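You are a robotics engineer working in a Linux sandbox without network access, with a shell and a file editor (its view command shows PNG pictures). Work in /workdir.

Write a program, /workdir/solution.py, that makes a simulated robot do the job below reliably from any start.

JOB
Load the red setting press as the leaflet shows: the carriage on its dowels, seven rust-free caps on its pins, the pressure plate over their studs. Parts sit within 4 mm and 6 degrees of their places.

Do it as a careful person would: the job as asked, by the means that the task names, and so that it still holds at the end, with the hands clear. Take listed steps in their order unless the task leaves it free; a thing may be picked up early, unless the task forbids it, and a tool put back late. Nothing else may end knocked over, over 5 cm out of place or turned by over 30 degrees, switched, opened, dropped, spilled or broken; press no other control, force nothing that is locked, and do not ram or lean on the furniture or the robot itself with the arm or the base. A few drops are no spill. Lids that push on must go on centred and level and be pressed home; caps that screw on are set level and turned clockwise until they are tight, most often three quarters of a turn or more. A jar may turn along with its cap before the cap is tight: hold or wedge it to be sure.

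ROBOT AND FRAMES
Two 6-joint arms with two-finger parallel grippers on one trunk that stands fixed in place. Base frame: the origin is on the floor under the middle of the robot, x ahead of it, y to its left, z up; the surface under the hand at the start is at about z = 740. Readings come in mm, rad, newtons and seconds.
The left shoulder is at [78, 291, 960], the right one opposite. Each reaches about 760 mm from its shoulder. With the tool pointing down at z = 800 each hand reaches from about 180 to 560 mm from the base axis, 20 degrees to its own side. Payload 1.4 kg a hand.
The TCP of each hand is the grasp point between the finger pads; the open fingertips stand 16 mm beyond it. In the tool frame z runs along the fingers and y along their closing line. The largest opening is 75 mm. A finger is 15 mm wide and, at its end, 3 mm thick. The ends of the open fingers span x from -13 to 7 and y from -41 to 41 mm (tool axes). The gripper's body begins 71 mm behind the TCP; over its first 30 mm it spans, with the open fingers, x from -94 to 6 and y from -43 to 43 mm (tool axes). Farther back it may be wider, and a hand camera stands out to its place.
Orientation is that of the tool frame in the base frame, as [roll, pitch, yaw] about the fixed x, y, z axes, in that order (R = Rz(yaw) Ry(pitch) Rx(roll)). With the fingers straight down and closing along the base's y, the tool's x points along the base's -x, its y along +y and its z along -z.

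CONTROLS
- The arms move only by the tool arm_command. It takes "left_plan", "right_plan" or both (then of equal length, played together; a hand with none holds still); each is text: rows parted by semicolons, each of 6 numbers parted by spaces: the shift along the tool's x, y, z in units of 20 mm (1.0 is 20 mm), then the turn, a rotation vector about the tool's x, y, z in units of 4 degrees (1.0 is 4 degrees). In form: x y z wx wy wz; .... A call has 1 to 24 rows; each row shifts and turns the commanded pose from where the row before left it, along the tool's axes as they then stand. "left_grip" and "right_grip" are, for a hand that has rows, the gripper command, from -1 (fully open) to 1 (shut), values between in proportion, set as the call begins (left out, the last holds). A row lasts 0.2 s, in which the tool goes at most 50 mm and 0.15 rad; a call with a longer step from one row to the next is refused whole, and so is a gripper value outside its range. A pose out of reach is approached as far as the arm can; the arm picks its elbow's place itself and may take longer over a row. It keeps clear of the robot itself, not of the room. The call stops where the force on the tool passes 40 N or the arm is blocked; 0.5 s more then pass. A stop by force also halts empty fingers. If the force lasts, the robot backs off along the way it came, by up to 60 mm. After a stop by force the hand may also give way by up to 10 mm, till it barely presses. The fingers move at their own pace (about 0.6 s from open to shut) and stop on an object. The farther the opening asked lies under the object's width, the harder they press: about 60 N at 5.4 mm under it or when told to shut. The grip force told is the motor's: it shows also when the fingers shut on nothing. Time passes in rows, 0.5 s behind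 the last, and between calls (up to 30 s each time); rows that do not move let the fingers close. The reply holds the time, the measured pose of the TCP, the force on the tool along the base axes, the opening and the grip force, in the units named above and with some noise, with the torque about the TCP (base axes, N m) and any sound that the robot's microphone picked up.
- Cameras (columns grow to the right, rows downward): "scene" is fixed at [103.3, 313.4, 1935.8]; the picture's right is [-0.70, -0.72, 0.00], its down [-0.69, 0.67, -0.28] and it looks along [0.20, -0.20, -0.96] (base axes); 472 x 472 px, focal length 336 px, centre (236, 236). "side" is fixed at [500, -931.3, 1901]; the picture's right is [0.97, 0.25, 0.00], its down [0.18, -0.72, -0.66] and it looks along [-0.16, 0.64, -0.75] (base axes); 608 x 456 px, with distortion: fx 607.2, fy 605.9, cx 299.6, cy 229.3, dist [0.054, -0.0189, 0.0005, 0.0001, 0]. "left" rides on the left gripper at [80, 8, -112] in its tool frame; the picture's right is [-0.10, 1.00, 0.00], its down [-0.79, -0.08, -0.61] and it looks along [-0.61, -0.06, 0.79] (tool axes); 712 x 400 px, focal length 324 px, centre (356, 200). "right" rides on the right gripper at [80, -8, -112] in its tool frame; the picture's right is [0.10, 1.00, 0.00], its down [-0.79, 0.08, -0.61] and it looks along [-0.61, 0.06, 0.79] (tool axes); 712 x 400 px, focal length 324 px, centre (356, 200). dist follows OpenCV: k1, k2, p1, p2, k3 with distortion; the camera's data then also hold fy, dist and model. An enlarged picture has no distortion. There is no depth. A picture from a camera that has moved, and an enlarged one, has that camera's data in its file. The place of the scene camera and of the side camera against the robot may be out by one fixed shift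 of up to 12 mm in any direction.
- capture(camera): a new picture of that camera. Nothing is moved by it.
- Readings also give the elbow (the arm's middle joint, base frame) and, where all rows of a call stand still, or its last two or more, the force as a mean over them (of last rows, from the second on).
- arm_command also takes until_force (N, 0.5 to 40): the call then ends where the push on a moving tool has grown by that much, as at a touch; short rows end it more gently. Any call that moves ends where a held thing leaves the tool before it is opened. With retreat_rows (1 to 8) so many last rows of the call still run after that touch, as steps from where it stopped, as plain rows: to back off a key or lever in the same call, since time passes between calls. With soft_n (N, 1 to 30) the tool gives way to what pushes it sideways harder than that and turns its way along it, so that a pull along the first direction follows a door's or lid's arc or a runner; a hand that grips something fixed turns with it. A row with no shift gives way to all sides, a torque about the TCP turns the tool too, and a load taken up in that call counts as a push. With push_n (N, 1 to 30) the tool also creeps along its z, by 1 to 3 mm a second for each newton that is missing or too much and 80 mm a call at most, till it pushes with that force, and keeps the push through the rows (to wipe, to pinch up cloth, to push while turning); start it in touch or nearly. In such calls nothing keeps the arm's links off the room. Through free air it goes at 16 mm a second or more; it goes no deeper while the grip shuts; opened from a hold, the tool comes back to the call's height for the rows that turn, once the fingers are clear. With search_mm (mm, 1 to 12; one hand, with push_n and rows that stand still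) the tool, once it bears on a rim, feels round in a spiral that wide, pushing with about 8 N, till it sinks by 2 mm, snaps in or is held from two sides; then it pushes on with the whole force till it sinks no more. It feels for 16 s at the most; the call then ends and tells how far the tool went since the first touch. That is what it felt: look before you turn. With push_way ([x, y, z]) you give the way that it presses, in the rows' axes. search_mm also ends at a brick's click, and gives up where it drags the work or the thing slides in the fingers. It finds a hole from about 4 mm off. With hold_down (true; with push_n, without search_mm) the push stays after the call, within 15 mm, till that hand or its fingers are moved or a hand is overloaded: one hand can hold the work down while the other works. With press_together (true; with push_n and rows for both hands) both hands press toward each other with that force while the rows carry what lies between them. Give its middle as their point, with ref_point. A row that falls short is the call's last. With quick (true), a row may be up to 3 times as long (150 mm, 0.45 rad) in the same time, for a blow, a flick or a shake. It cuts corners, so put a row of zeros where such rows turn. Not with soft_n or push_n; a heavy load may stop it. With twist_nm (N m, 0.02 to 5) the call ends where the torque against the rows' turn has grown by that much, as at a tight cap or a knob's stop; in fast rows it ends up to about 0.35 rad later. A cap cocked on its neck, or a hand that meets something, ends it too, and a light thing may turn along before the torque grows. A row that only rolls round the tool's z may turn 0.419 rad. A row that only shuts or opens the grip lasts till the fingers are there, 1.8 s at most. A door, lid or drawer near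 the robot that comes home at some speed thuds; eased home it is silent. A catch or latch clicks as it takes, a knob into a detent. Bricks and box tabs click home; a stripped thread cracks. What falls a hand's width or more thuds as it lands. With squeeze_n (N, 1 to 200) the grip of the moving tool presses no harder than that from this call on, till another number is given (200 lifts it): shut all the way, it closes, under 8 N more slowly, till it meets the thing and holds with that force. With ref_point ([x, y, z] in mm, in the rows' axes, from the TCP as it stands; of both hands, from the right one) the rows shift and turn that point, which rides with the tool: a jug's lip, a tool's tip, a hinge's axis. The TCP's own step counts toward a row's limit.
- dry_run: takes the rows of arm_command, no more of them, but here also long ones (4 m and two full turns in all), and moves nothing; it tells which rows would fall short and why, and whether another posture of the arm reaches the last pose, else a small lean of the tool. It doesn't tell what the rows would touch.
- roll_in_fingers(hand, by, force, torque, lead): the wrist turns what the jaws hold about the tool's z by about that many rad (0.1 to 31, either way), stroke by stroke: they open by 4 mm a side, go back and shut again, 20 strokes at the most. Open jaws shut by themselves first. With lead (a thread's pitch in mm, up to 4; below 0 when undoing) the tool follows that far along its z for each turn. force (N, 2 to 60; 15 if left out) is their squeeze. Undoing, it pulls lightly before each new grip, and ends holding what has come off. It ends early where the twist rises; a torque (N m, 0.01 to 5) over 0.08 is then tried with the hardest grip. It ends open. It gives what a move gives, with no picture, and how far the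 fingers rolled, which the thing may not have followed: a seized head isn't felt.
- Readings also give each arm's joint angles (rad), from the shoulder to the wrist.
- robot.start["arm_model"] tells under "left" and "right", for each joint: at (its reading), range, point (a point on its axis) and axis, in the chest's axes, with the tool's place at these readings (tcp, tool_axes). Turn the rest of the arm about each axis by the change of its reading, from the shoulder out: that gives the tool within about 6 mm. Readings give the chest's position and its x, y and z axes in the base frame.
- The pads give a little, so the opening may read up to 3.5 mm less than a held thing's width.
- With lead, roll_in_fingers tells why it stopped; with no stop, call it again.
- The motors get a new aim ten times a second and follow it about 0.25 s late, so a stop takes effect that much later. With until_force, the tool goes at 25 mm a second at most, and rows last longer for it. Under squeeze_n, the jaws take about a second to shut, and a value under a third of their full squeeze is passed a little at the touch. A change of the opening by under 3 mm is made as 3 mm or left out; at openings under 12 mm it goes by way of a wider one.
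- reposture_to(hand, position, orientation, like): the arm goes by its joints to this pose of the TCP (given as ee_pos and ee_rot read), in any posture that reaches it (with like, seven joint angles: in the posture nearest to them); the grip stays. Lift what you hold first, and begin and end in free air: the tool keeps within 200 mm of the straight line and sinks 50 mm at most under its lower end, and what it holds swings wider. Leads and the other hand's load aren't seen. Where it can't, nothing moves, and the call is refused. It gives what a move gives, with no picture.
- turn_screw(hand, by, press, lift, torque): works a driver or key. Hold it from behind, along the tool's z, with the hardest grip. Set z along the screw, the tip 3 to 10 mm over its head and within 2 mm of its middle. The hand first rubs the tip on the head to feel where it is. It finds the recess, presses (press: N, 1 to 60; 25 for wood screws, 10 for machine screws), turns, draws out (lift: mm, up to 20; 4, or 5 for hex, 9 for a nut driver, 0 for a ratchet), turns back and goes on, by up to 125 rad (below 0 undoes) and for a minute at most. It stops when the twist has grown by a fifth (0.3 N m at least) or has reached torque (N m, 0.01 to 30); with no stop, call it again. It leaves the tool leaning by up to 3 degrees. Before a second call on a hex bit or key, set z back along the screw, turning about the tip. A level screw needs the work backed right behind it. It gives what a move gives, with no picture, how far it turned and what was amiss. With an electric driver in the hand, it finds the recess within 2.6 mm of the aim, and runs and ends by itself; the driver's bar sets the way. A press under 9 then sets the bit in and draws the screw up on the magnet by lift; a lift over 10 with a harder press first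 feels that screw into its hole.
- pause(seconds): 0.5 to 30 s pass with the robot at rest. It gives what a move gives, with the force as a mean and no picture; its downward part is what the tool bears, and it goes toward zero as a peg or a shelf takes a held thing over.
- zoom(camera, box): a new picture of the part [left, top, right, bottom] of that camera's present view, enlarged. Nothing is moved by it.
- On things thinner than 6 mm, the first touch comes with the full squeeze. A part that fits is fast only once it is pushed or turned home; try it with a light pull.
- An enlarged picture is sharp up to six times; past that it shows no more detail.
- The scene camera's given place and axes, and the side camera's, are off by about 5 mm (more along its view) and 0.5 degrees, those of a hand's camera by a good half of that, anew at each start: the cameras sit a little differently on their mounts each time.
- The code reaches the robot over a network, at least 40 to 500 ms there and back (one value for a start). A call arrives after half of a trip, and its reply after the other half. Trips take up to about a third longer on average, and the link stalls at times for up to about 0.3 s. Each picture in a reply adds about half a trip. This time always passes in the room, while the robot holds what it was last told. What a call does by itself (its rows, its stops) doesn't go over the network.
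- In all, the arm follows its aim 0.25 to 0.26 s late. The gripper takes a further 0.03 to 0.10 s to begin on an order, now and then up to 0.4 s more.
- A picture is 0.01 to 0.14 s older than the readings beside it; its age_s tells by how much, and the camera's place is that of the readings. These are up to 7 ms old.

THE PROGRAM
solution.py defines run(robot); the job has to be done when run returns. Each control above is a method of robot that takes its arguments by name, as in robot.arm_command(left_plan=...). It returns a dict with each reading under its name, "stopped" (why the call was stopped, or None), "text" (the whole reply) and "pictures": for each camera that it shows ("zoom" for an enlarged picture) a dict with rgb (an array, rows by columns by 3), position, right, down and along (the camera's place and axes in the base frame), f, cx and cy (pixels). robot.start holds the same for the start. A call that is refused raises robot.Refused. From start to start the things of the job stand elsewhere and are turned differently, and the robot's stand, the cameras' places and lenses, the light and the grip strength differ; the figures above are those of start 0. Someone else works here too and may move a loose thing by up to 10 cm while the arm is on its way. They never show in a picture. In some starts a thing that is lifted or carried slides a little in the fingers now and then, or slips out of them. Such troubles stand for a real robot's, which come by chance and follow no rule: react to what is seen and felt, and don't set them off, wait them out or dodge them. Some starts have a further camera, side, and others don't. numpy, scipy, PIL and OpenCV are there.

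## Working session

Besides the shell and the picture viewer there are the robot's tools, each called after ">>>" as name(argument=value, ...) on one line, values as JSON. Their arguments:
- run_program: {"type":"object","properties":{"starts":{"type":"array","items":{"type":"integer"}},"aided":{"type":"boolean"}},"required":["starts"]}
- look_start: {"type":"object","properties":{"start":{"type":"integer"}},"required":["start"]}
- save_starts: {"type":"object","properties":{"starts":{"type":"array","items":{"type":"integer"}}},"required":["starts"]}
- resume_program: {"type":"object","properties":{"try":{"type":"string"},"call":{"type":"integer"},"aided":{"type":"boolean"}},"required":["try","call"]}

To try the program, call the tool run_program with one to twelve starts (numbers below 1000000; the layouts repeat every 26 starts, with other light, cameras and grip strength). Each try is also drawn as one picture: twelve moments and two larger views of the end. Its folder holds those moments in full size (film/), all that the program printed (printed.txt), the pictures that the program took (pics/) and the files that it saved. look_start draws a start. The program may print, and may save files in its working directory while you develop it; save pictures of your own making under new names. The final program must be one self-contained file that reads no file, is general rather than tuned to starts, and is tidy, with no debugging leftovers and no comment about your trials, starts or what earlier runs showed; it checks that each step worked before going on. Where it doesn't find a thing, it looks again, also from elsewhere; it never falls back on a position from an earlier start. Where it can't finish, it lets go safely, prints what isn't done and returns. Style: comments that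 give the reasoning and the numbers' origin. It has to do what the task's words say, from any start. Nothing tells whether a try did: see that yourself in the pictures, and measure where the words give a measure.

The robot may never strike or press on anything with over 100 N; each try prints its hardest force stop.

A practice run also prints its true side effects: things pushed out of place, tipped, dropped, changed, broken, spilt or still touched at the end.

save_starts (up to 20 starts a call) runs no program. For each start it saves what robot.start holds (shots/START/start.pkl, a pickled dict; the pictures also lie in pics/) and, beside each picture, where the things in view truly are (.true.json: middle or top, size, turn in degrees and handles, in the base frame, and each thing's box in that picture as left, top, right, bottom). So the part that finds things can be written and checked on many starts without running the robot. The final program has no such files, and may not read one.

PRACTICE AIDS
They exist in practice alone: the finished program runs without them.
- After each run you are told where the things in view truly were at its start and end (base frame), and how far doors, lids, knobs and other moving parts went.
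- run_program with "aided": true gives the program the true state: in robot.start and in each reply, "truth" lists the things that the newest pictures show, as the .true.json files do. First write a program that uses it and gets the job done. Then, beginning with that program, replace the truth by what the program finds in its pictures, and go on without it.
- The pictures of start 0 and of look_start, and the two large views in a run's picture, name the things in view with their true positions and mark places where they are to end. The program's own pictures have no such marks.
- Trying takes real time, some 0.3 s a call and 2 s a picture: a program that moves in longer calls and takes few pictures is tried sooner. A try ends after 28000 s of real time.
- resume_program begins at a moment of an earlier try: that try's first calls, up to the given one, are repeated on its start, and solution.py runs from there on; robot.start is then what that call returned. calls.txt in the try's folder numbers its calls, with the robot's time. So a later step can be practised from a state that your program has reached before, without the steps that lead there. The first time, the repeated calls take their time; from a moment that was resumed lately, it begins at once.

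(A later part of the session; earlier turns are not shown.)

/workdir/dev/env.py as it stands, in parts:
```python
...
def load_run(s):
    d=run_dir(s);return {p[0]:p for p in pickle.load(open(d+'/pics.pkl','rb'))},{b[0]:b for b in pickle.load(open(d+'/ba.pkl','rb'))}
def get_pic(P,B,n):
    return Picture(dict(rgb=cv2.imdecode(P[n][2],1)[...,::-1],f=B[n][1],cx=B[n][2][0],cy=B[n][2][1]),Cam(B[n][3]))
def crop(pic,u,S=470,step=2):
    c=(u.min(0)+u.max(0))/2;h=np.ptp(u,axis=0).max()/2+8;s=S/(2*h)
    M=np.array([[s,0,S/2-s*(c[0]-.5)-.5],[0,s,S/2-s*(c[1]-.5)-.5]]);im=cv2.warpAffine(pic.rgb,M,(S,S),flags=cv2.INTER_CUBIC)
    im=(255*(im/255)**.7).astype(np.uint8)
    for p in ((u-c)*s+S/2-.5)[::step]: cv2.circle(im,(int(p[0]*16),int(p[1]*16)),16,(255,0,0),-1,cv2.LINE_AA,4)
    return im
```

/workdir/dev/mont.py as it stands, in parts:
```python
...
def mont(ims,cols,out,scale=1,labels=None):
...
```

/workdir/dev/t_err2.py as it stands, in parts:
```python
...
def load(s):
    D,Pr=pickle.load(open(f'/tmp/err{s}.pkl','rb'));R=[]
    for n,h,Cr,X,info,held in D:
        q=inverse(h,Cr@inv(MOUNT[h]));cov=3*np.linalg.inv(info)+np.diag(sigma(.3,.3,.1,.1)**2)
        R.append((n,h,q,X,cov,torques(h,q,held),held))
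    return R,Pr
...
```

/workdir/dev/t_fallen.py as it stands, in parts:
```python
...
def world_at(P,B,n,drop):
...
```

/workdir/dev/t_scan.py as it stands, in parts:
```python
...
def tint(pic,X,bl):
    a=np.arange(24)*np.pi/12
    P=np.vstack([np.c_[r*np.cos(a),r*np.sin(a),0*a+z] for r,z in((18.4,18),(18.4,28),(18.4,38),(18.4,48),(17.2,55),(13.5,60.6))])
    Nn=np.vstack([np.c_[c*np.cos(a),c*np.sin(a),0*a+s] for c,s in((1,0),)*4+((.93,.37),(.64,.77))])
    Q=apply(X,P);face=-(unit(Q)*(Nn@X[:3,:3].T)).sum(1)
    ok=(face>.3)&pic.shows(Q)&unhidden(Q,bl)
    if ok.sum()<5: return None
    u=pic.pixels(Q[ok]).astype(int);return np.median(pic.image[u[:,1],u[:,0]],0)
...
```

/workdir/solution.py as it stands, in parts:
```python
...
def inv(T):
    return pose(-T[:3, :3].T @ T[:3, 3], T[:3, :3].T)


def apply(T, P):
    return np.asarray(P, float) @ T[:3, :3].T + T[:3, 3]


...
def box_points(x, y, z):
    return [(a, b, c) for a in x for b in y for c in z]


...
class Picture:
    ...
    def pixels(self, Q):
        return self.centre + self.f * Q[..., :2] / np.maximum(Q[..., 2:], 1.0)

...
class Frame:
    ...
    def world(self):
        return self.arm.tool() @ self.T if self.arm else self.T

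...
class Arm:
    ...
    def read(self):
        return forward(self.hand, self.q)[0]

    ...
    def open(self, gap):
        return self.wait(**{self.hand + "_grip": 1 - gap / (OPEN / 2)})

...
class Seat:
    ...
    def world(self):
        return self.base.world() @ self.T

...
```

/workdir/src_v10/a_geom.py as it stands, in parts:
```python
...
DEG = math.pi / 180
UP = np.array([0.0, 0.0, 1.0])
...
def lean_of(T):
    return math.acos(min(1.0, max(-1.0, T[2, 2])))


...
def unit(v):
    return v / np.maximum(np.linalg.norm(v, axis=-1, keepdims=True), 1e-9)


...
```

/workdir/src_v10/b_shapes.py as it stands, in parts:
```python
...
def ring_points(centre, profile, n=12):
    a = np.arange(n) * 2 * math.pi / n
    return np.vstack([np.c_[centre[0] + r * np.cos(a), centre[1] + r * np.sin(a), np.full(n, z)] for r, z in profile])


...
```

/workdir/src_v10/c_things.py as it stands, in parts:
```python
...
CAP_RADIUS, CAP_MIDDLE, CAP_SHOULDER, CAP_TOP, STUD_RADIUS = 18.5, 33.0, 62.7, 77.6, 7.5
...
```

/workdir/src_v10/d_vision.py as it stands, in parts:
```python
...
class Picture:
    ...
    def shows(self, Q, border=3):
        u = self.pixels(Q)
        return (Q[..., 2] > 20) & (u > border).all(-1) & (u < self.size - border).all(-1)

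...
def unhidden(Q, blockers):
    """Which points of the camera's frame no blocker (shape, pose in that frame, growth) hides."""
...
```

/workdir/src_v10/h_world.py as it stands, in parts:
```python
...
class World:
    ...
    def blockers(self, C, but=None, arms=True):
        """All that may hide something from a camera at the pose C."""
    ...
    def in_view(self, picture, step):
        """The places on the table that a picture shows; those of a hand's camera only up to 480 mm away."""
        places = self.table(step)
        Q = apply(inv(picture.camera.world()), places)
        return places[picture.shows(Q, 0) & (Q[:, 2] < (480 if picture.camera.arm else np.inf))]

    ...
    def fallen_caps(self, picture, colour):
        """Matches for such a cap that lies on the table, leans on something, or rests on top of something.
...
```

>>> run_program(starts=[601,603,605,608,610,612,614,616,618,620,622,624], aided=true)

```text
start 601: the program ran to its end; ended at 272 s after 125 calls; force stops 0; side effects: none; picture: runs/042_start601/film.png
truly, at the start (base frame, mm): setting carriage middle [360.0, 410.0, 769.0], turned 74.0 degrees; blue datum cap middle [650.0, -140.0, 779.0], turned -9.0 degrees; olive trial cap middle [309.0, -156.0, 779.0], turned -113.0 degrees; bright trial cap middle [441.0, -145.0, 779.0], turned 172.0 degrees; olive trial cap middle [608.0, -293.0, 779.0], turned -47.0 degrees; bright trial cap middle [278.0, -222.0, 779.0], turned 97.0 degrees; olive trial cap middle [430.0, -357.0, 779.0], turned -170.0 degrees; bright trial cap middle [654.0, -207.0, 779.0], turned 60.0 degrees; pressure plate middle [557.0, 330.0, 758.0], turned -62.0 degrees; corroded trial cap middle [408.0, -213.0, 785.0], turned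 -90.0 degrees; trial tray middle [440.0, -245.0, 755.0], turned -90.0 degrees; laundry crate middle [450.0, -695.0, 775.0], turned -90.0 degrees
truly, at the end (base frame, mm): setting carriage middle [360.0, 410.0, 769.0], turned 74.0 degrees; blue datum cap middle [471.0, -216.0, 778.0], turned -85.0 degrees; olive trial cap middle [309.0, -156.0, 779.0], turned -113.0 degrees; bright trial cap middle [441.0, -145.0, 779.0], turned 172.0 degrees; olive trial cap middle [608.0, -293.0, 779.0], turned -47.0 degrees; bright trial cap middle [278.0, -222.0, 779.0], turned 97.0 degrees; olive trial cap middle [396.0, -260.0, 782.0], turned -143.0 degrees; bright trial cap middle [342.0, -292.0, 780.0], turned 0.0 degrees; pressure plate middle [557.0, 330.0, 758.0], turned -62.0 degrees
The press is loaded.
MB 343 real 407 cpu 62

start 603: the program ran to its end; ended at 276 s after 108 calls; force stops 0; side effects: none; picture: runs/042_start603/film.png
truly, at the start (base frame, mm): setting carriage middle [296.0, 558.0, 769.0], turned -11.0 degrees; blue datum cap middle [478.0, 151.0, 779.0], turned 124.0 degrees; olive trial cap middle [279.0, 419.0, 779.0], turned -164.0 degrees; bright trial cap middle [235.0, 211.0, 779.0], turned 28.0 degrees; olive trial cap middle [636.0, 117.0, 779.0], turned 53.0 degrees; bright trial cap middle [505.0, -67.0, 779.0], turned -14.0 degrees; olive trial cap middle [369.0, -111.0, 779.0], turned -159.0 degrees; bright trial cap middle [602.0, 45.0, 779.0], turned -177.0 degrees; pressure plate middle [481.0, 669.0, 758.0], turned -15.0 degrees; laundry crate middle [400.0, -395.0, 775.0], turned -90.0 degrees; corroded trial cap middle [358.0, 87.0, 785.0], turned -90.0 degrees; trial tray middle [390.0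, 55.0, 755.0], turned -90.0 degrees
truly, at the end (base frame, mm): setting carriage middle [296.0, 558.0, 769.0], turned -11.0 degrees; blue datum cap middle [376.0, -107.0, 758.0], turned 79.0 degrees; olive trial cap middle [279.0, 419.0, 779.0], turned -164.0 degrees; bright trial cap middle [235.0, 211.0, 779.0], turned 28.0 degrees; olive trial cap middle [636.0, 117.0, 779.0], turned 53.0 degrees; bright trial cap middle [341.0, 16.0, 782.0], turned -71.0 degrees; olive trial cap middle [298.0, 55.0, 803.0], turned -90.0 degrees; bright trial cap middle [602.0, 45.0, 779.0], turned -177.0 degrees; pressure plate middle [481.0, 669.0, 758.0], turned -15.0 degrees
The press is loaded.
MB 365 real 400 cpu 62

start 605: the program ran to its end; ended at 61 s after 35 calls; force stops 0; side effects: none; picture: runs/042_start605/film.png
truly, at the start (base frame, mm): setting carriage middle [573.0, 23.0, 769.0], turned -88.0 degrees; blue datum cap middle [394.0, -543.0, 779.0], turned 45.0 degrees; olive trial cap middle [336.0, -614.0, 779.0], turned 133.0 degrees; bright trial cap middle [253.0, -403.0, 779.0], turned -117.0 degrees; olive trial cap middle [104.0, -588.0, 779.0], turned 28.0 degrees; bright trial cap middle [296.0, -225.0, 779.0], turned 82.0 degrees; olive trial cap middle [58.0, -513.0, 779.0], turned 97.0 degrees; bright trial cap middle [404.0, -635.0, 779.0], turned -7.0 degrees; pressure plate middle [692.0, -175.0, 758.0], turned -23.0 degrees; corroded trial cap middle [208.0, -440.0, 785.0], turned -135.0 degrees; trial tray middle [208.0, -485.0, 755.0], turned -135.0 degrees; calculator middle [453.0, -778.0, 750.0], turned -123.0 degrees; laundry crate middle [-103.0, -810.0, 775.0], turned -135.0 degrees; two-way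 radio middle [368.0, -891.0, 832.0], turned -150.0 degrees
truly, at the end (base frame, mm): setting carriage middle [573.0, 23.0, 769.0], turned -88.0 degrees; blue datum cap middle [394.0, -543.0, 779.0], turned 45.0 degrees; olive trial cap middle [336.0, -614.0, 779.0], turned 133.0 degrees; bright trial cap middle [253.0, -403.0, 779.0], turned -117.0 degrees; olive trial cap middle [104.0, -588.0, 779.0], turned 28.0 degrees; bright trial cap middle [296.0, -225.0, 779.0], turned 82.0 degrees; olive trial cap middle [58.0, -513.0, 779.0], turned 97.0 degrees; bright trial cap middle [404.0, -635.0, 779.0], turned -7.0 degrees; pressure plate middle [692.0, -175.0, 758.0], turned -23.0 degrees; corroded trial cap middle [208.0, -440.0, 785.0], turned -135.0 degrees; trial tray middle [208.0, -485.0, 755.0], turned -135.0 degrees; laundry crate middle [-103.0, -810.0, 775.0], turned -135.0 degrees
ent call last):
  File "solution.py", line 2046, in run
    try: _run(Spy(robot))
         ~~~~^^^^^^^^^^^^
  File "solution.py", line 1960, in run
    job.load_press(todo)
    ~~~~~~~~~~~~~~^^^^^^
  File "solution.py", line 2056, in load_press
    tray=[t for t in w.things if t.kind=='tray'][0];H=HOLDS['cap']
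         ~~~~~~~~~~~~~~~~~~~~~~~~~~~~~~~~~~~~~~~^^^
IndexError: list index out of range

MB 340 real 368 cpu 70

start 608: the program ran to its end; ended at 244 s after 121 calls; force stops 0; side effects: none; picture: runs/042_start608/film.png
truly, at the start (base frame, mm): setting carriage middle [319.0, 540.0, 769.0], turned -82.0 degrees; blue datum cap middle [235.0, 68.0, 779.0], turned -113.0 degrees; olive trial cap middle [387.0, 54.0, 779.0], turned 170.0 degrees; bright trial cap middle [265.0, 213.0, 779.0], turned 108.0 degrees; olive trial cap middle [484.0, -208.0, 779.0], turned -93.0 degrees; bright trial cap middle [406.0, -170.0, 779.0], turned -37.0 degrees; olive trial cap middle [327.0, -193.0, 779.0], turned 66.0 degrees; bright trial cap middle [551.0, 58.0, 779.0], turned 75.0 degrees; pressure plate middle [500.0, 530.0, 758.0], turned 92.0 degrees; laundry crate middle [400.0, -495.0, 775.0], turned -90.0 degrees; corroded trial cap middle [358.0, -13.0, 785.0], turned -90.0 degrees; trial tray middle [390.0, -45.0, 755.0], turned -90.0 degrees
truly, at the end (base frame, mm): setting carriage middle [319.0, 540.0, 769.0], turned -82.0 degrees; blue datum cap middle [444.0, 54.0, 758.0], turned -82.0 degrees; olive trial cap middle [386.0, 54.0, 779.0], turned 170.0 degrees; bright trial cap middle [265.0, 213.0, 779.0], turned 108.0 degrees; olive trial cap middle [293.0, -14.0, 777.0], turned -135.0 degrees; bright trial cap middle [448.0, -65.0, 803.0], turned 2.0 degrees; olive trial cap middle [327.0, -193.0, 779.0], turned 66.0 degrees; bright trial cap middle [551.0, 58.0, 779.0], turned 75.0 degrees; pressure plate middle [500.0, 530.0, 758.0], turned 92.0 degrees
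The press is loaded.
MB 354 real 434 cpu 75

start 610: the program ran to its end; ended at 237 s after 116 calls; force stops 0; side effects: none; picture: runs/042_start610/film.png
truly, at the start (base frame, mm): setting carriage middle [414.0, 392.0, 769.0], turned -4.0 degrees; blue datum cap middle [585.0, -325.0, 779.0], turned -69.0 degrees; olive trial cap middle [345.0, -55.0, 779.0], turned 41.0 degrees; bright trial cap middle [522.0, -351.0, 779.0], turned -89.0 degrees; olive trial cap middle [467.0, -230.0, 785.0], turned -89.0 degrees; bright trial cap middle [517.0, -89.0, 779.0], turned 112.0 degrees; olive trial cap middle [395.0, -315.0, 779.0], turned -118.0 degrees; bright trial cap middle [713.0, -120.0, 779.0], turned -109.0 degrees; pressure plate middle [610.0, 358.0, 758.0], turned -74.0 degrees; laundry crate middle [500.0, -645.0, 775.0], turned -90.0 degrees; corroded trial cap middle [466.0, -167.0, 785.0], turned -89.0 degrees; trial tray middle [498.0, -198.0, 755.0], turned -89.0 degrees
truly, at the end (base frame, mm): setting carriage middle [414.0, 392.0, 769.0], turned -4.0 degrees; blue datum cap middle [430.0, -97.0, 758.0], turned 63.0 degrees; olive trial cap middle [539.0, -184.0, 781.0], turned 11.0 degrees; bright trial cap middle [568.0, -153.0, 803.0], turned -58.0 degrees; olive trial cap middle [467.0, -230.0, 785.0], turned -89.0 degrees; bright trial cap middle [517.0, -89.0, 779.0], turned 112.0 degrees; olive trial cap middle [395.0, -315.0, 779.0], turned -118.0 degrees; bright trial cap middle [713.0, -120.0, 779.0], turned -109.0 degrees; pressure plate middle [610.0, 358.0, 758.0], turned -74.0 degrees
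The press is loaded.
MB 362 real 481 cpu 92

start 612: the program ran to its end; ended at 295 s after 122 calls; force stops 0; side effects: none; picture: runs/042_start612/film.png
truly, at the start (base frame, mm): setting carriage middle [413.0, 333.0, 769.0], turned 62.0 degrees; blue datum cap middle [747.0, -216.0, 779.0], turned 105.0 degrees; olive trial cap middle [464.0, -419.0, 779.0], turned -102.0 degrees; bright trial cap middle [345.0, -145.0, 779.0], turned -117.0 degrees; olive trial cap middle [347.0, -9.0, 779.0], turned -77.0 degrees; bright trial cap middle [539.0, -153.0, 779.0], turned 51.0 degrees; olive trial cap middle [426.0, -358.0, 779.0], turned -102.0 degrees; bright trial cap middle [728.0, -153.0, 779.0], turned -66.0 degrees; pressure plate middle [622.0, 327.0, 758.0], turned -155.0 degrees; corroded trial cap middle [459.0, -213.0, 785.0], turned -90.0 degrees; laundry crate middle [500.0, -695.0, 775.0], turned -90.0 degrees; trial tray middle [490.0, -245.0, 755.0], turned -90.0 degrees
truly, at the end (base frame, mm): setting carriage middle [413.0, 333.0, 769.0], turned 62.0 degrees; blue datum cap middle [576.0, -267.0, 777.0], turned -142.0 degrees; olive trial cap middle [464.0, -419.0, 779.0], turned -102.0 degrees; bright trial cap middle [381.0, -214.0, 780.0], turned 144.0 degrees; olive trial cap middle [417.0, -255.0, 803.0], turned -108.0 degrees; bright trial cap middle [539.0, -153.0, 779.0], turned 51.0 degrees; olive trial cap middle [426.0, -358.0, 779.0], turned -102.0 degrees; bright trial cap middle [728.0, -153.0, 779.0], turned -66.0 degrees; pressure plate middle [622.0, 327.0, 758.0], turned -155.0 degrees
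The press is loaded.
MB 355 real 457 cpu 75

start 614: the program ran to its end; ended at 199 s after 98 calls; force stops 0; side effects: none; picture: runs/042_start614/film.png
truly, at the start (base frame, mm): setting carriage middle [409.0, 284.0, 769.0], turned 121.0 degrees; blue datum cap middle [717.0, -200.0, 779.0], turned 13.0 degrees; olive trial cap middle [353.0, -4.0, 779.0], turned 59.0 degrees; bright trial cap middle [395.0, -277.0, 785.0], turned -90.0 degrees; olive trial cap middle [634.0, -152.0, 779.0], turned 133.0 degrees; bright trial cap middle [377.0, -103.0, 779.0], turned 154.0 degrees; olive trial cap middle [443.0, -408.0, 779.0], turned 23.0 degrees; bright trial cap middle [479.0, -347.0, 779.0], turned -176.0 degrees; pressure plate middle [616.0, 296.0, 758.0], turned 2.0 degrees; corroded trial cap middle [458.0, -214.0, 785.0], turned -90.0 degrees; trial tray middle [490.0, -245.0, 755.0], turned -90.0 degrees
truly, at the end (base frame, mm): setting carriage middle [409.0, 284.0, 769.0], turned 121.0 degrees; blue datum cap middle [524.0, -223.0, 777.0], turned -162.0 degrees; olive trial cap middle [353.0, -4.0, 779.0], turned 59.0 degrees; bright trial cap middle [394.0, -274.0, 785.0], turned -88.0 degrees; olive trial cap middle [634.0, -152.0, 779.0], turned 133.0 degrees; bright trial cap middle [377.0, -103.0, 779.0], turned 154.0 degrees; olive trial cap middle [457.0, -279.0, 777.0], turned 96.0 degrees; bright trial cap middle [477.0, -347.0, 779.0], turned -176.0 degrees; pressure plate middle [616.0, 296.0, 758.0], turned 2.0 degrees
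The press is loaded.
MB 375 real 412 cpu 72

start 616: the program ran to its end; ended at 300 s after 111 calls; force stops 0; side effects: none; picture: runs/042_start616/film.png
truly, at the start (base frame, mm): setting carriage middle [317.0, 518.0, 769.0], turned 66.0 degrees; blue datum cap middle [687.0, 37.0, 779.0], turned 47.0 degrees; olive trial cap middle [338.0, 53.0, 779.0], turned 68.0 degrees; bright trial cap middle [225.0, -69.0, 779.0], turned -55.0 degrees; olive trial cap middle [523.0, 54.0, 779.0], turned -98.0 degrees; bright trial cap middle [257.0, -158.0, 779.0], turned 37.0 degrees; olive trial cap middle [257.0, 160.0, 779.0], turned 83.0 degrees; bright trial cap middle [228.0, 59.0, 779.0], turned 7.0 degrees; pressure plate middle [522.0, 499.0, 758.0], turned 22.0 degrees; corroded trial cap middle [358.0, -13.0, 785.0], turned -90.0 degrees; trial tray middle [390.0, -45.0, 755.0], turned -90.0 degrees
truly, at the end (base frame, mm): setting carriage middle [317.0, 518.0, 769.0], turned 66.0 degrees; blue datum cap middle [489.0, -10.0, 802.0], turned 90.0 degrees; olive trial cap middle [335.0, 59.0, 779.0], turned 71.0 degrees; bright trial cap middle [225.0, -69.0, 779.0], turned -55.0 degrees; olive trial cap middle [523.0, 54.0, 779.0], turned -98.0 degrees; bright trial cap middle [478.0, -62.0, 781.0], turned 146.0 degrees; olive trial cap middle [380.0, 51.0, 767.0], turned -81.0 degrees; bright trial cap middle [228.0, 59.0, 779.0], turned 7.0 degrees; pressure plate middle [522.0, 499.0, 758.0], turned 22.0 degrees
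The press is loaded.
MB 348 real 364 cpu 50

start 618: the program ran to its end; ended at 183 s after 87 calls; force stops 0; side effects: none; picture: runs/042_start618/film.png
truly, at the start (base frame, mm): setting carriage middle [348.0, 533.0, 769.0], turned 53.0 degrees; blue datum cap middle [613.0, -209.0, 779.0], turned -24.0 degrees; olive trial cap middle [294.0, 252.0, 779.0], turned -156.0 degrees; bright trial cap middle [431.0, -204.0, 779.0], turned 133.0 degrees; olive trial cap middle [642.0, -37.0, 779.0], turned -137.0 degrees; bright trial cap middle [295.0, 110.0, 779.0], turned 159.0 degrees; olive trial cap middle [360.0, -254.0, 779.0], turned -25.0 degrees; bright trial cap middle [690.0, -118.0, 779.0], turned 81.0 degrees; pressure plate middle [567.0, 501.0, 758.0], turned -48.0 degrees; laundry crate middle [450.0, -545.0, 775.0], turned -90.0 degrees; corroded trial cap middle [408.0, -63.0, 785.0], turned -90.0 degrees; trial tray middle [440.0, -95.0, 755.0], turned -90.0 degrees
truly, at the end (base frame, mm): setting carriage middle [348.0, 533.0, 769.0], turned 53.0 degrees; blue datum cap middle [523.0, -114.0, 803.0], turned -4.0 degrees; olive trial cap middle [294.0, 252.0, 779.0], turned -156.0 degrees; bright trial cap middle [430.0, -205.0, 779.0], turned 139.0 degrees; olive trial cap middle [642.0, -37.0, 779.0], turned -137.0 degrees; bright trial cap middle [295.0, 110.0, 779.0], turned 159.0 degrees; olive trial cap middle [452.0, -97.0, 803.0], turned -76.0 degrees; bright trial cap middle [690.0, -118.0, 779.0], turned 81.0 degrees; pressure plate middle [567.0, 501.0, 758.0], turned -48.0 degrees
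The press is loaded.
MB 354 real 307 cpu 43

start 620: the program ran to its end; ended at 241 s after 101 calls; force stops 0; side effects: none; picture: runs/042_start620/film.png
truly, at the start (base frame, mm): setting carriage middle [321.0, 349.0, 769.0], turned -73.0 degrees; blue datum cap middle [423.0, -332.0, 779.0], turned 95.0 degrees; olive trial cap middle [261.0, -162.0, 779.0], turned 30.0 degrees; bright trial cap middle [230.0, -61.0, 779.0], turned -64.0 degrees; olive trial cap middle [321.0, -390.0, 779.0], turned 108.0 degrees; bright trial cap middle [218.0, -314.0, 779.0], turned 145.0 degrees; olive trial cap middle [600.0, -217.0, 779.0], turned 53.0 degrees; bright trial cap middle [273.0, 7.0, 779.0], turned -151.0 degrees; pressure plate middle [543.0, 320.0, 758.0], turned -18.0 degrees; corroded trial cap middle [369.0, -214.0, 785.0], turned -89.0 degrees; trial tray middle [402.0, -244.0, 755.0], turned -89.0 degrees
truly, at the end (base frame, mm): setting carriage middle [321.0, 349.0, 769.0], turned -73.0 degrees; blue datum cap middle [353.0, -247.0, 803.0], turned 116.0 degrees; olive trial cap middle [261.0, -162.0, 779.0], turned 30.0 degrees; bright trial cap middle [230.0, -61.0, 779.0], turned -64.0 degrees; olive trial cap middle [321.0, -390.0, 779.0], turned 108.0 degrees; bright trial cap middle [218.0, -314.0, 779.0], turned 145.0 degrees; olive trial cap middle [370.0, -285.0, 785.0], turned 48.0 degrees; bright trial cap middle [419.0, -253.0, 782.0], turned 127.0 degrees; pressure plate middle [543.0, 320.0, 758.0], turned -18.0 degrees
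The press is loaded.
MB 392 real 408 cpu 69

start 622: the program ran to its end; ended at 227 s after 109 calls; force stops 0; side effects: none; picture: runs/042_start622/film.png
truly, at the start (base frame, mm): setting carriage middle [249.0, 251.0, 769.0], turned -81.0 degrees; blue datum cap middle [558.0, -195.0, 779.0], turned -151.0 degrees; olive trial cap middle [231.0, -233.0, 779.0], turned -144.0 degrees; bright trial cap middle [573.0, -320.0, 779.0], turned -59.0 degrees; olive trial cap middle [348.0, -416.0, 779.0], turned -125.0 degrees; bright trial cap middle [228.0, -84.0, 779.0], turned 134.0 degrees; olive trial cap middle [251.0, -165.0, 779.0], turned -170.0 degrees; bright trial cap middle [538.0, -453.0, 779.0], turned -175.0 degrees; pressure plate middle [414.0, 365.0, 758.0], turned -89.0 degrees; corroded trial cap middle [358.0, -263.0, 785.0], turned -90.0 degrees; trial tray middle [390.0, -295.0, 755.0], turned -90.0 degrees
truly, at the end (base frame, mm): setting carriage middle [249.0, 251.0, 769.0], turned -81.0 degrees; blue datum cap middle [394.0, -291.0, 803.0], turned 69.0 degrees; olive trial cap middle [231.0, -233.0, 779.0], turned -144.0 degrees; bright trial cap middle [573.0, -320.0, 779.0], turned -59.0 degrees; olive trial cap middle [325.0, -287.0, 781.0], turned 75.0 degrees; bright trial cap middle [228.0, -84.0, 779.0], turned 134.0 degrees; olive trial cap middle [251.0, -165.0, 779.0], turned -170.0 degrees; bright trial cap middle [286.0, -330.0, 780.0], turned 163.0 degrees; pressure plate middle [414.0, 365.0, 758.0], turned -89.0 degrees
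The press is loaded.
MB 314 real 333 cpu 46

start 624: the program ran to its end; ended at 256 s after 119 calls; force stops 0; side effects: none; picture: runs/042_start624/film.png
truly, at the start (base frame, mm): setting carriage middle [296.0, 318.0, 769.0], turned -109.0 degrees; blue datum cap middle [350.0, -358.0, 779.0], turned -175.0 degrees; olive trial cap middle [370.0, -148.0, 779.0], turned 72.0 degrees; bright trial cap middle [221.0, -303.0, 779.0], turned 175.0 degrees; olive trial cap middle [271.0, -67.0, 779.0], turned 29.0 degrees; bright trial cap middle [578.0, -237.0, 779.0], turned 65.0 degrees; olive trial cap middle [262.0, -403.0, 779.0], turned -65.0 degrees; bright trial cap middle [247.0, -148.0, 779.0], turned -43.0 degrees; pressure plate middle [501.0, 421.0, 758.0], turned 63.0 degrees; corroded trial cap middle [358.0, -213.0, 785.0], turned -90.0 degrees; trial tray middle [390.0, -245.0, 755.0], turned -90.0 degrees
truly, at the end (base frame, mm): setting carriage middle [296.0, 318.0, 769.0], turned -109.0 degrees; blue datum cap middle [648.0, -202.0, 758.0], turned 27.0 degrees; olive trial cap middle [370.0, -148.0, 779.0], turned 72.0 degrees; bright trial cap middle [221.0, -303.0, 779.0], turned 175.0 degrees; olive trial cap middle [498.0, -258.0, 781.0], turned -5.0 degrees; bright trial cap middle [478.0, -205.0, 774.0], turned 72.0 degrees; olive trial cap middle [262.0, -403.0, 779.0], turned -65.0 degrees; bright trial cap middle [247.0, -148.0, 779.0], turned -43.0 degrees; pressure plate middle [501.0, 421.0, 758.0], turned 63.0 degrees
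The press is loaded.
MB 401 real 454 cpu 94
```

```bash
cd /workdir; cp dev/final_v10.py solution.py; grep -H -E "CASE|skip|found tray" runs/042*/log.txt | sed 's#runs/042_start##; s#/log.txt:# #' | cut -c1-170
cat > dev/t_cases.py <<'EOF'
exec(open('/workdir/dev/t_fallen.py').read().split("if __name__")[0])
import os
def cases():
    out=[]
    for d in sorted(glob.glob('/workdir/runs/042_*')):
        if not os.path.exists(d+'/cases.pkl'): continue
        for col,ns,tr,truth,calls in pickle.load(open(d+'/cases.pkl','rb')):
            tr=[x for x in tr if not(x['tilt']<2 and x['centre'][2]<786 and len(tr)>1)]
            if tr: out.append((os.path.basename(d),col,ns,np.array(tr[0]['centre']),tr[0]['tilt']))
    out.append(('041_start1115','olive',[22,31,69,71],np.array([329.,-190,782]),90))
    return out
def setup(P,B,n):
    w,pic,hand=world_at(P,B,n,0)
    if hand: pic.camera.arm=type('A',(),{'tool':lambda s:np.eye(4),'twists':lambda s:np.zeros((6,len(w.belief.P)))})()
    return w,pic,hand
if __name__=='__main__':
    ims=[];lab=[]
    for run,col,ns,c,tilt in cases():
        P,B=load_run(run)
        for n in [n for n in ns if P[n][1]=='fixed'][:1]+ns[:1]:
            pic=get_pic(P,B,n);u=pic.pixels(apply(inv(pic.camera.world()),c+np.array(box_points((-35,35),(-35,35),(-35,35)))))
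            ims.append(crop(pic,u,170,100));lab.append(f'{run[-4:]} {col} t{tilt} z{c[2]-740:.0f}')
    mont(ims,10,'/tmp/a.png',1,lab)
EOF
python3 dev/t_cases.py
```

```text
601 [22]   found tray13 0.89 [ -14.1 -277.4    0.2] yaw 0.1 lean 0.0
601 [70] CASE bright [ 355.5 -233.6  740. ] [([341.0, -292.0, 780.0], 62)]
601 [94] CASE olive [ 400.6 -264.3  740. ] [([427.0, -285.0, 803.0], 0)]
601 [125] CASE blue [ 424. -243.  740.] [([471.0, -216.0, 778.0], 103)]
603 [22]   found tray13 0.87 [ -26.9 -277.6    0.1] yaw -0.1 lean 0.0
603 [52] CASE bright [346.8  42.2 740. ] [([334.0, 14.0, 782.0], 90)]
603 [78] CASE olive [286.1  83.3 740. ] [([298.0, 55.0, 803.0], 0)]
603 [108] CASE blue [391.1   4.7 740. ] [([376.0, -107.0, 758.0], 90)]
608 [22]   found tray13 0.88 [ -25.1 -277.4    0.3] yaw 0.0 lean 0.0
608 [67] CASE bright [451.6 -27.2 740. ] [([448.0, -64.0, 803.0], 0)]
608 [94] CASE olive [370.2  26.8 740. ] [([293.0, -14.0, 778.0], 101)]
608 [121] CASE blue [478.9 -43.6 740. ] [([444.0, 54.0, 758.0], 90)]
610 [21]   found tray13 0.91 [  -5.7 -281.     0.1] yaw 0.8 lean 0.0
610 [63] CASE bright [ 578.1 -173.   740. ] [([565.0, -153.0, 803.0], 0)]
610 [88] CASE olive [ 537.3 -126.7  740. ] [([539.0, -184.0, 781.0], 72), ([467.0, -230.0, 785.0], 0)]
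610 [116] CASE blue [ 423.7 -177.7  740. ] [([430.0, -97.0, 758.0], 90)]
612 [22]   found tray13 0.87 [ -15.3 -277.4    0.5] yaw 0.0 lean 0.0
612 [68] CASE bright [ 403.6 -213.1  740. ] [([381.0, -213.0, 780.0], 63)]
612 [95] CASE olive [ 425.1 -283.7  740. ] [([417.0, -255.0, 803.0], 0)]
612 [122] CASE blue [ 610.  -194.5  740. ] [([576.0, -267.0, 777.0], 132)]
614 [25]   found tray13 0.83 [ -16.3 -278.7   -0.4] yaw 0.1 lean 0.0
614 [41] skip the hand was stopped (stopped in row 7 (right hand): the held thing left the tool; the commanded pose is now the measured one)
614 [66] CASE olive [ 399.4 -291.7  740. ] [([459.0, -278.0, 777.0], 100)]
614 [98] CASE blue [ 441.4 -246.7  740. ] [([524.0, -223.0, 777.0], 133)]
616 [22]   found tray13 0.92 [ -14.3 -277.4    0.2] yaw 0.0 lean 0.0
616 [53] CASE bright [485.5 -75.9 740. ] [([480.0, -62.0, 781.0], 71)]
616 [79] CASE olive [395.5  24.1 740. ] [([380.0, 51.0, 767.0], 124)]
616 [111] CASE blue [494.4 -20.5 740. ] [([489.0, -10.0, 802.0], 18)]
618 [21]   found tray13 0.91 [ -15.3 -277.3    0.3] yaw 0.1 lean 0.1
618 [35] skip the hand was stopped (stopped in row 4 (right hand): the held thing left the tool; the commanded pose is now the measured one)
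618 [61] CASE olive [428.5 -92.  740. ] [([452.0, -97.0, 803.0], 0)]
618 [87] CASE blue [510.4 -92.5 740. ] [([523.0, -114.0, 803.0], 0)]
620 [24]   found tray13 0.87 [  -2.6 -276.7    0.2] yaw 1.3 lean 0.0
620 [54] CASE bright [ 441.4 -190.7  740. ] [([417.0, -254.0, 782.0], 90)]
620 [81] CASE olive [ 323.3 -282.9  740. ] [([370.0, -285.0, 785.0], 180)]
620 [101] CASE blue [ 359.9 -269.6  740. ] [([353.0, -247.0, 803.0], 0)]
622 [22]   found tray13 0.87 [ -13.7 -277.5    0.2] yaw 0.1 lean 0.0
622 [55] CASE bright [ 263.6 -294.5  740. ] [([274.0, -311.0, 795.0], 51)]
622 [82] CASE olive [ 315.  -273.4  740. ] [([325.0, -287.0, 781.0], 99)]
622 [109] CASE blue [ 417.9 -295.8  740. ] [([394.0, -291.0, 803.0], 0)]
624 [26]   found tray13 0.85 [ -16.  -277.5   -0.1] yaw -0.0 lean 0.0
624 [68] CASE bright [ 403.5 -227.9  740. ] [([479.0, -207.0, 774.0], 126)]
624 [93] CASE olive [ 434.2 -295.2  740. ] [([498.0, -258.0, 781.0], 85)]
624 [119] CASE blue [ 493.5 -208.5  740. ] [([648.0, -202.0, 758.0], 90)]
```

View /tmp/a.png

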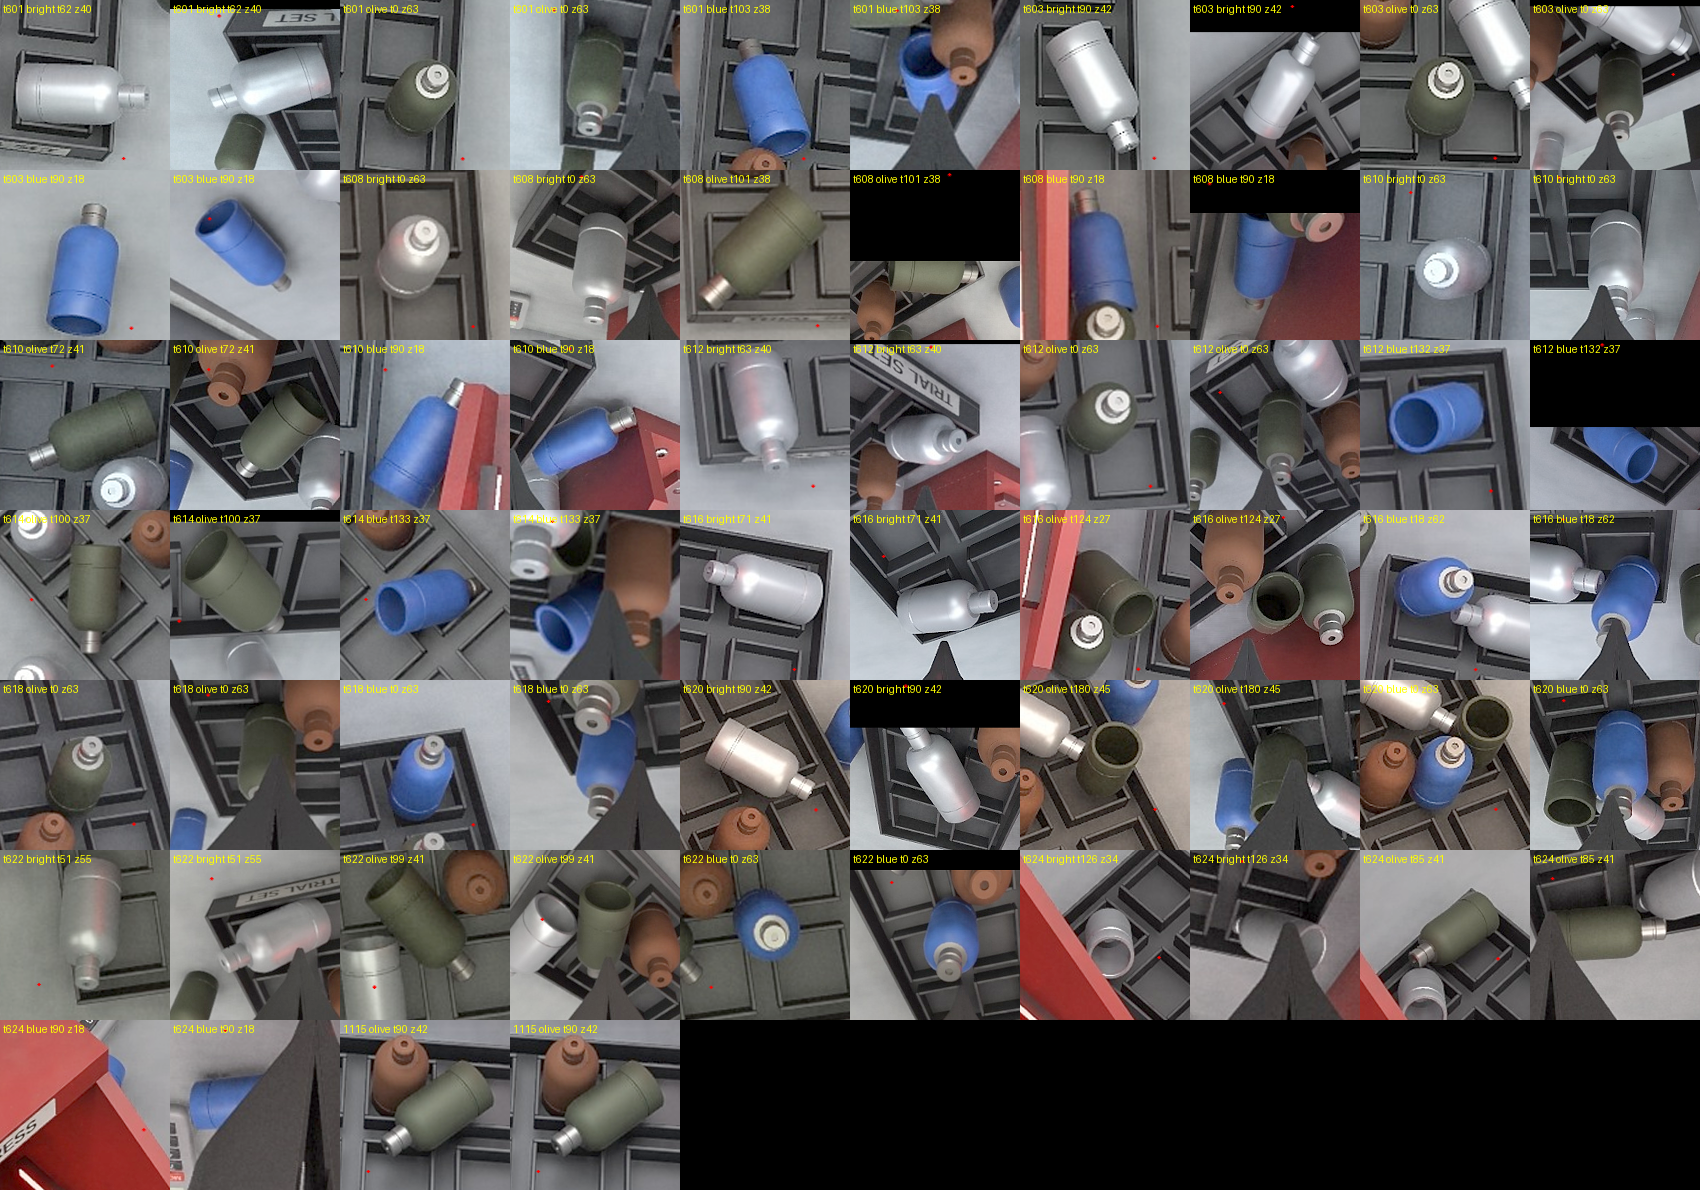

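```bash
cd /workdir; cat > dev/t_find.py <<'EOF'
import os
os.environ['OMP_NUM_THREADS']=os.environ['OPENBLAS_NUM_THREADS']='1'
exec(open('/workdir/dev/t_cases.py').read().split("if __name__=='__main__':\n    ims")[0])
cv2.setNumThreads(1)
import multiprocessing as mp
MID=(CAP_TOP/2)*UP
def one(case):
    run,col,ns,c,tilt=case;P,B=load_run(run);out=[];hit=[]
    for n in ns:
        if 'fixed' in sys.argv and P[n][1]!='fixed': continue
        w,pic,hand=setup(P,B,n);t0=time.process_time()
        if not pic.shows(apply(inv(pic.camera.world()),c[None]),25)[0]: continue
        ms=sorted(w.fallen_caps(pic,col),key=lambda m:-m[0]);s=f'{P[n][1][0]}{n}:'
        for k,(m,(T,sp,_,o,bl)) in enumerate(ms[:2]):
            X=pic.camera.T@o.X;d=apply(X,MID)-c;ok=np.linalg.norm(d[:2])<16 and abs(lean_of(X)/DEG-tilt)<15
            s+=f" {'OK' if ok else 'xx'} {m:.2f}/{o.score:.2f}"+('' if ok else f" d{d.round().astype(int).tolist()} l{lean_of(X)/DEG:.0f}")
            if k==0: hit.append((P[n][1][0],ok))
        if not ms: hit.append((P[n][1][0],None))
        out.append(s+f' {time.process_time()-t0:.0f}s')
    print(run[-4:],col,f't{tilt} z{c[2]-740:.0f}',' | '.join(out),flush=True);return hit
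if __name__=='__main__':
    sel=[a for a in sys.argv[1:] if a[0].isdigit()]
    cs=[c for c in cases() if not sel or any(c[0].endswith(s.split(':')[0]) and (':' not in s or s.split(':')[1]==c[1]) for s in sel)]
    with mp.Pool(2) as p: H=p.map(one,cs,1)
    for cam in 'fr': print(cam,collections.Counter(ok for h in H for k,ok in h if k==cam))
    print('cases with a right top match',sum(any(ok for _,ok in h) for h in H),'of',len(H))
EOF
time timeout 570 python3 dev/t_find.py 2>&1 | cut -c1-230
```

```text
t601 olive t0 z63 r43: 13s | r44: 13s | f45: 6s | f46: 8s
t601 bright t62 z40 r37: 15s | r38: OK 0.40/0.80 15s | f39: xx 0.47/0.87 d[-9, 23, 7] l88 OK 0.45/0.85 6s | f40: 9s
t601 blue t103 z38 r50: 15s | r51: OK 0.40/0.80 13s | f52: 5s | f53: 9s
t603 bright t90 z42 r21: 16s | r22: 15s | f23: 8s | f24: 9s
t603 blue t90 z18 r33: OK 0.52/0.83 12s | f35: OK 0.60/0.91 OK 0.60/0.91 8s | f36: OK 0.54/0.85 OK 0.54/0.85 9s
t603 olive t0 z63 r27: OK 0.47/0.87 11s | r28: OK 0.47/0.87 16s | f29: 8s | f30: 9s
t608 olive t101 z38 f45: 10s | f46: 11s
t608 bright t0 z63 r37: OK 0.45/0.85 15s | r38: OK 0.46/0.86 14s | f39: OK 0.44/0.84 9s | f40: 10s
t608 blue t90 z18 r49: OK 0.41/0.77 11s | r50: OK 0.47/0.78 OK 0.47/0.78 12s | f51: 8s | f52: OK 0.47/0.78 OK 0.47/0.78 9s
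t610 bright t0 z63 r35: xx 0.40/0.80 d[8, 2, -22] l179 12s | r36: 12s | f37: 7s | f38: OK 0.44/0.84 9s
t610 olive t72 z41 r41: OK 0.46/0.86 OK 0.41/0.81 14s | r42: 12s | f43: 8s | f44: 10s
t610 blue t90 z18 r47: OK 0.55/0.86 OK 0.55/0.86 16s | r48: OK 0.50/0.81 OK 0.49/0.80 11s | f49: OK 0.56/0.87 OK 0.51/0.87 7s | f50: OK 0.53/0.84 OK 0.53/0.84 9s
t612 bright t63 z40 r34: xx 0.31/0.62 d[438, -136, -22] l90 16s | r35: 17s | f36: 8s | f37: OK 0.46/0.86 OK 0.44/0.84 9s
t612 olive t0 z63 r40: 16s | r41: 16s | f42: 8s | f43: 9s
t612 blue t132 z37 r48: 10s | f49: 7s | f50: OK 0.42/0.82 9s
t614 olive t100 z37 r26: 11s | r27: 14s | f28: 8s | f29: 8s
t614 blue t133 z37 r33: 15s | r34: 15s | f35: 9s | f36: 9s
t616 bright t71 z41 r21: OK 0.41/0.81 10s | r22: xx 0.39/0.70 d[317, -81, -23] l90 xx 0.35/0.66 d[319, -99, -22] l90 10s | f23: OK 0.51/0.91 xx 0.43/0.83 d[4, 4, 7] l94 6s | f24: OK 0.45/0.85 OK 0.44/0.84 9s
t616 olive t124 z27 r27: 15s | r28: 13s | f29: 8s | f30: 9s
t616 blue t18 z62 r34: 10s | r35: 10s | f36: 7s | f37: 9s
t618 olive t0 z63 r22: 13s | r23: 16s | f24: 8s | f25: 8s
t618 blue t0 z63 r28: 11s | r29: OK 0.50/0.90 11s | f30: OK 0.44/0.84 7s | f31: 7s
t620 bright t90 z42 r23: xx 0.33/0.64 d[374, -99, -24] l90 12s | r24: 12s | f25: OK 0.53/0.93 7s | f26: OK 0.49/0.89 6s
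t620 olive t180 z45 r29: 13s | r30: OK 0.52/0.92 13s | f31: 7s | f32: 6s
t620 blue t0 z63 r35: 12s | r36: OK 0.54/0.94 xx 0.42/0.82 d[-3, 0, -21] l178 11s | f37: 7s | f38: OK 0.55/0.95 xx 0.45/0.85 d[16, -39, -19] l178 5s
t622 bright t51 z55 r21: 13s | r22: 14s | f23: OK 0.40/0.80 7s | f24: xx 0.42/0.82 d[8, 20, -14] l131 5s
t622 olive t99 z41 r27: 14s | r28: 13s | f29: 7s | f30: 5s
real	9m30.017s
user	0m1.099s
sys	0m0.058s
```

```bash
cd /workdir; cat > dev/t_tint.py <<'EOF'
exec(open('/workdir/dev/t_cases.py').read().split("if __name__=='__main__':\n    ims")[0])
rows=collections.defaultdict(list)
for run,col,ns,c,tilt in cases():
    P,B=load_run(run)
    for n in ns:
        w,pic,hand=setup(P,B,n);view=inv(pic.camera.world())
        if not pic.shows(apply(view,c[None]),25)[0] or not len(w.unhidden(pic,c[None],0)): continue
        def px(W):
            Q=apply(view,W);u=pic.pixels(Q[pic.shows(Q)]).astype(int);return pic.image[u[:,1],u[:,0]]+1
        tab=w.unhidden(pic,w.in_view(pic,8.),1);tab=np.median(px(tab),0)
        tray=[t for t in w.things if t.kind=='tray'][0]
        g=apply(tray.world(),np.array([(x,y,31) for x in range(-120,121,4) for y in range(-58,59,4)]));g=px(w.unhidden(pic,g,1))
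        cap=px(c+np.random.default_rng(0).uniform(-7,7,(200,3)))
        f=lambda v:np.c_[v[:,0]/v[:,1]/(tab[0]/tab[1]),v[:,2]/v[:,1]/(tab[2]/tab[1]),v[:,1]/tab[1]]
        rows[col].append(np.median(f(cap),0));rows['table'].append([tab[0]/tab[1],tab[2]/tab[1],tab[1]])
        if len(g)>100: rows['tray'].append(np.median(f(g),0));rows['tray q25'].append(np.percentile(f(g),25,axis=0));rows['tray q75'].append(np.percentile(f(g),75,axis=0))
        v=np.median(cap,0);rows['raw '+col].append([v[0]/v[1],v[2]/v[1],v[1]])
        if len(g)>100: v=np.median(g,0);rows['raw tray'].append([v[0]/v[1],v[2]/v[1],v[1]])
for k,v in sorted(rows.items()): print(k,len(v),*[np.percentile(np.array(v)[:,i],[0,10,50,90,100]) for i in range(3)])
EOF
python3 dev/t_tint.py
```

```text
blue 36 [0.56 0.61 0.67 0.81 1.02] [0.96 1.52 1.78 1.9  1.98] [0.25 0.44 0.56 0.7  1.43]
bright 35 [0.92 0.99 1.01 1.03 1.07] [0.94 0.99 1.01 1.02 1.03] [0.59 0.66 1.18 1.47 1.76]
olive 41 [0.96 0.97 0.99 1.05 1.25] [0.68 0.77 0.79 0.81 0.93] [0.02 0.24 0.45 0.66 1.12]
raw blue 36 [0.52 0.57 0.65 0.8  0.99] [0.92 1.6  1.79 1.96 2.14] [ 38.32  72.63  88.01 110.52 162.69]
raw bright 35 [0.91 0.94 0.98 1.02 1.08] [0.92 0.97 1.03 1.07 1.09] [ 98.92 106.75 174.73 242.83 254.94]
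raw olive 41 [0.87 0.93 0.96 1.03 1.23] [0.64 0.75 0.82 0.9  0.95] [  3.35  41.97  70.25 102.49 170.  ]
raw tray 112 [0.85 0.93 0.99 1.07 1.25] [0.84 0.92 1.01 1.09 1.37] [16.39 33.71 54.09 72.42 81.4 ]
table 112 [0.89 0.93 0.97 1.   1.1 ] [0.92 0.97 1.02 1.06 1.11] [109.89 142.19 155.18 175.38 203.96]
tray 112 [0.99 1.01 1.02 1.04 1.08] [0.91 0.98 1.   1.03 1.1 ] [0.11 0.21 0.35 0.48 0.55]
tray q25 112 [0.93 0.99 1.01 1.02 1.03] [0.81 0.95 0.98 1.01 1.05] [0.07 0.1  0.16 0.35 0.48]
tray q75 112 [1.01 1.02 1.04 1.1  1.26] [0.98 1.   1.02 1.07 1.41] [0.24 0.35 0.46 0.57 0.7 ]
```

```bash
cd /workdir; cat > dev/t_tint2.py <<'EOF'
import os
os.environ['OMP_NUM_THREADS']=os.environ['OPENBLAS_NUM_THREADS']='1'
exec(open('/workdir/dev/t_cases.py').read().split("if __name__=='__main__':\n    ims")[0])
cv2.setNumThreads(1)
import multiprocessing as mp
def one(d):
    P,B=load_run(os.path.basename(d));rows=[];w0=None
    last={}
    for n in sorted(B):
        if n not in P: continue
        w,pic,hand=setup(P,B,n);view=inv(pic.camera.world())
        def px(W):
            Q=apply(view,W);u=pic.pixels(Q[pic.shows(Q)]).astype(int);return pic.image[u[:,1],u[:,0]]+1
        pl=w.in_view(pic,12.);tab=px(w.unhidden(pic,pl,1)) if len(pl) else []
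        cam=P[n][1] if hand else int(B[n][3][1,3]//400)
        if len(tab)>60: last[cam]=np.median(tab,0);rows.append(('T',d[-8:],cam,n,len(tab),*last[cam]))
        if cam not in last: continue
        for k,col,held,seated,X,sc in B[n][4]:
            if k!='cap' or held or seated: continue
            me=min(w.things,key=lambda t:np.linalg.norm((t.world()-pic.camera.world()@X)[:3,3]))
            bl=w.blockers(pic.camera.world(),me if me.kind=='cap' and lean_of(pic.camera.world()@X)<.3 else None)
            profile = [(18.6, 18), (18.6, 28), (18.6, 38), (18.6, 48), (17.3, 55), (13.5, 60.6)]
            Pp = ring_points((0, 0), profile, 24);normals = unit(Pp - np.minimum(Pp[:, 2:], 47) * UP) @ X[:3, :3].T
            Q = apply(X, Pp);Q = Q[((unit(Q) * normals).sum(1) < -0.3) & pic.shows(Q) & unhidden(Q, bl)]
            if len(Q)<8: continue
            u=pic.pixels(Q).astype(int);v=np.median(pic.image[u[:,1],u[:,0]],0)+1
            rows.append((col,d[-8:],cam,n,len(Q),*v,*last[cam],lean_of(pic.camera.world()@X)/DEG))
    return rows
if __name__=='__main__':
    ds=[d for d in sorted(glob.glob('/workdir/runs/03[3457]_*')+glob.glob('/workdir/runs/042_*')) if os.path.exists(d+'/ba.pkl')]
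    with mp.Pool(2) as p: R=sum(p.map(one,ds,1),[])
    pickle.dump(R,open('/tmp/tint.pkl','wb'));print(len(R))
EOF
time timeout 570 python3 dev/t_tint2.py
```

```text
10391
real	1m41.793s
user	3m11.366s
sys	0m4.837s
```

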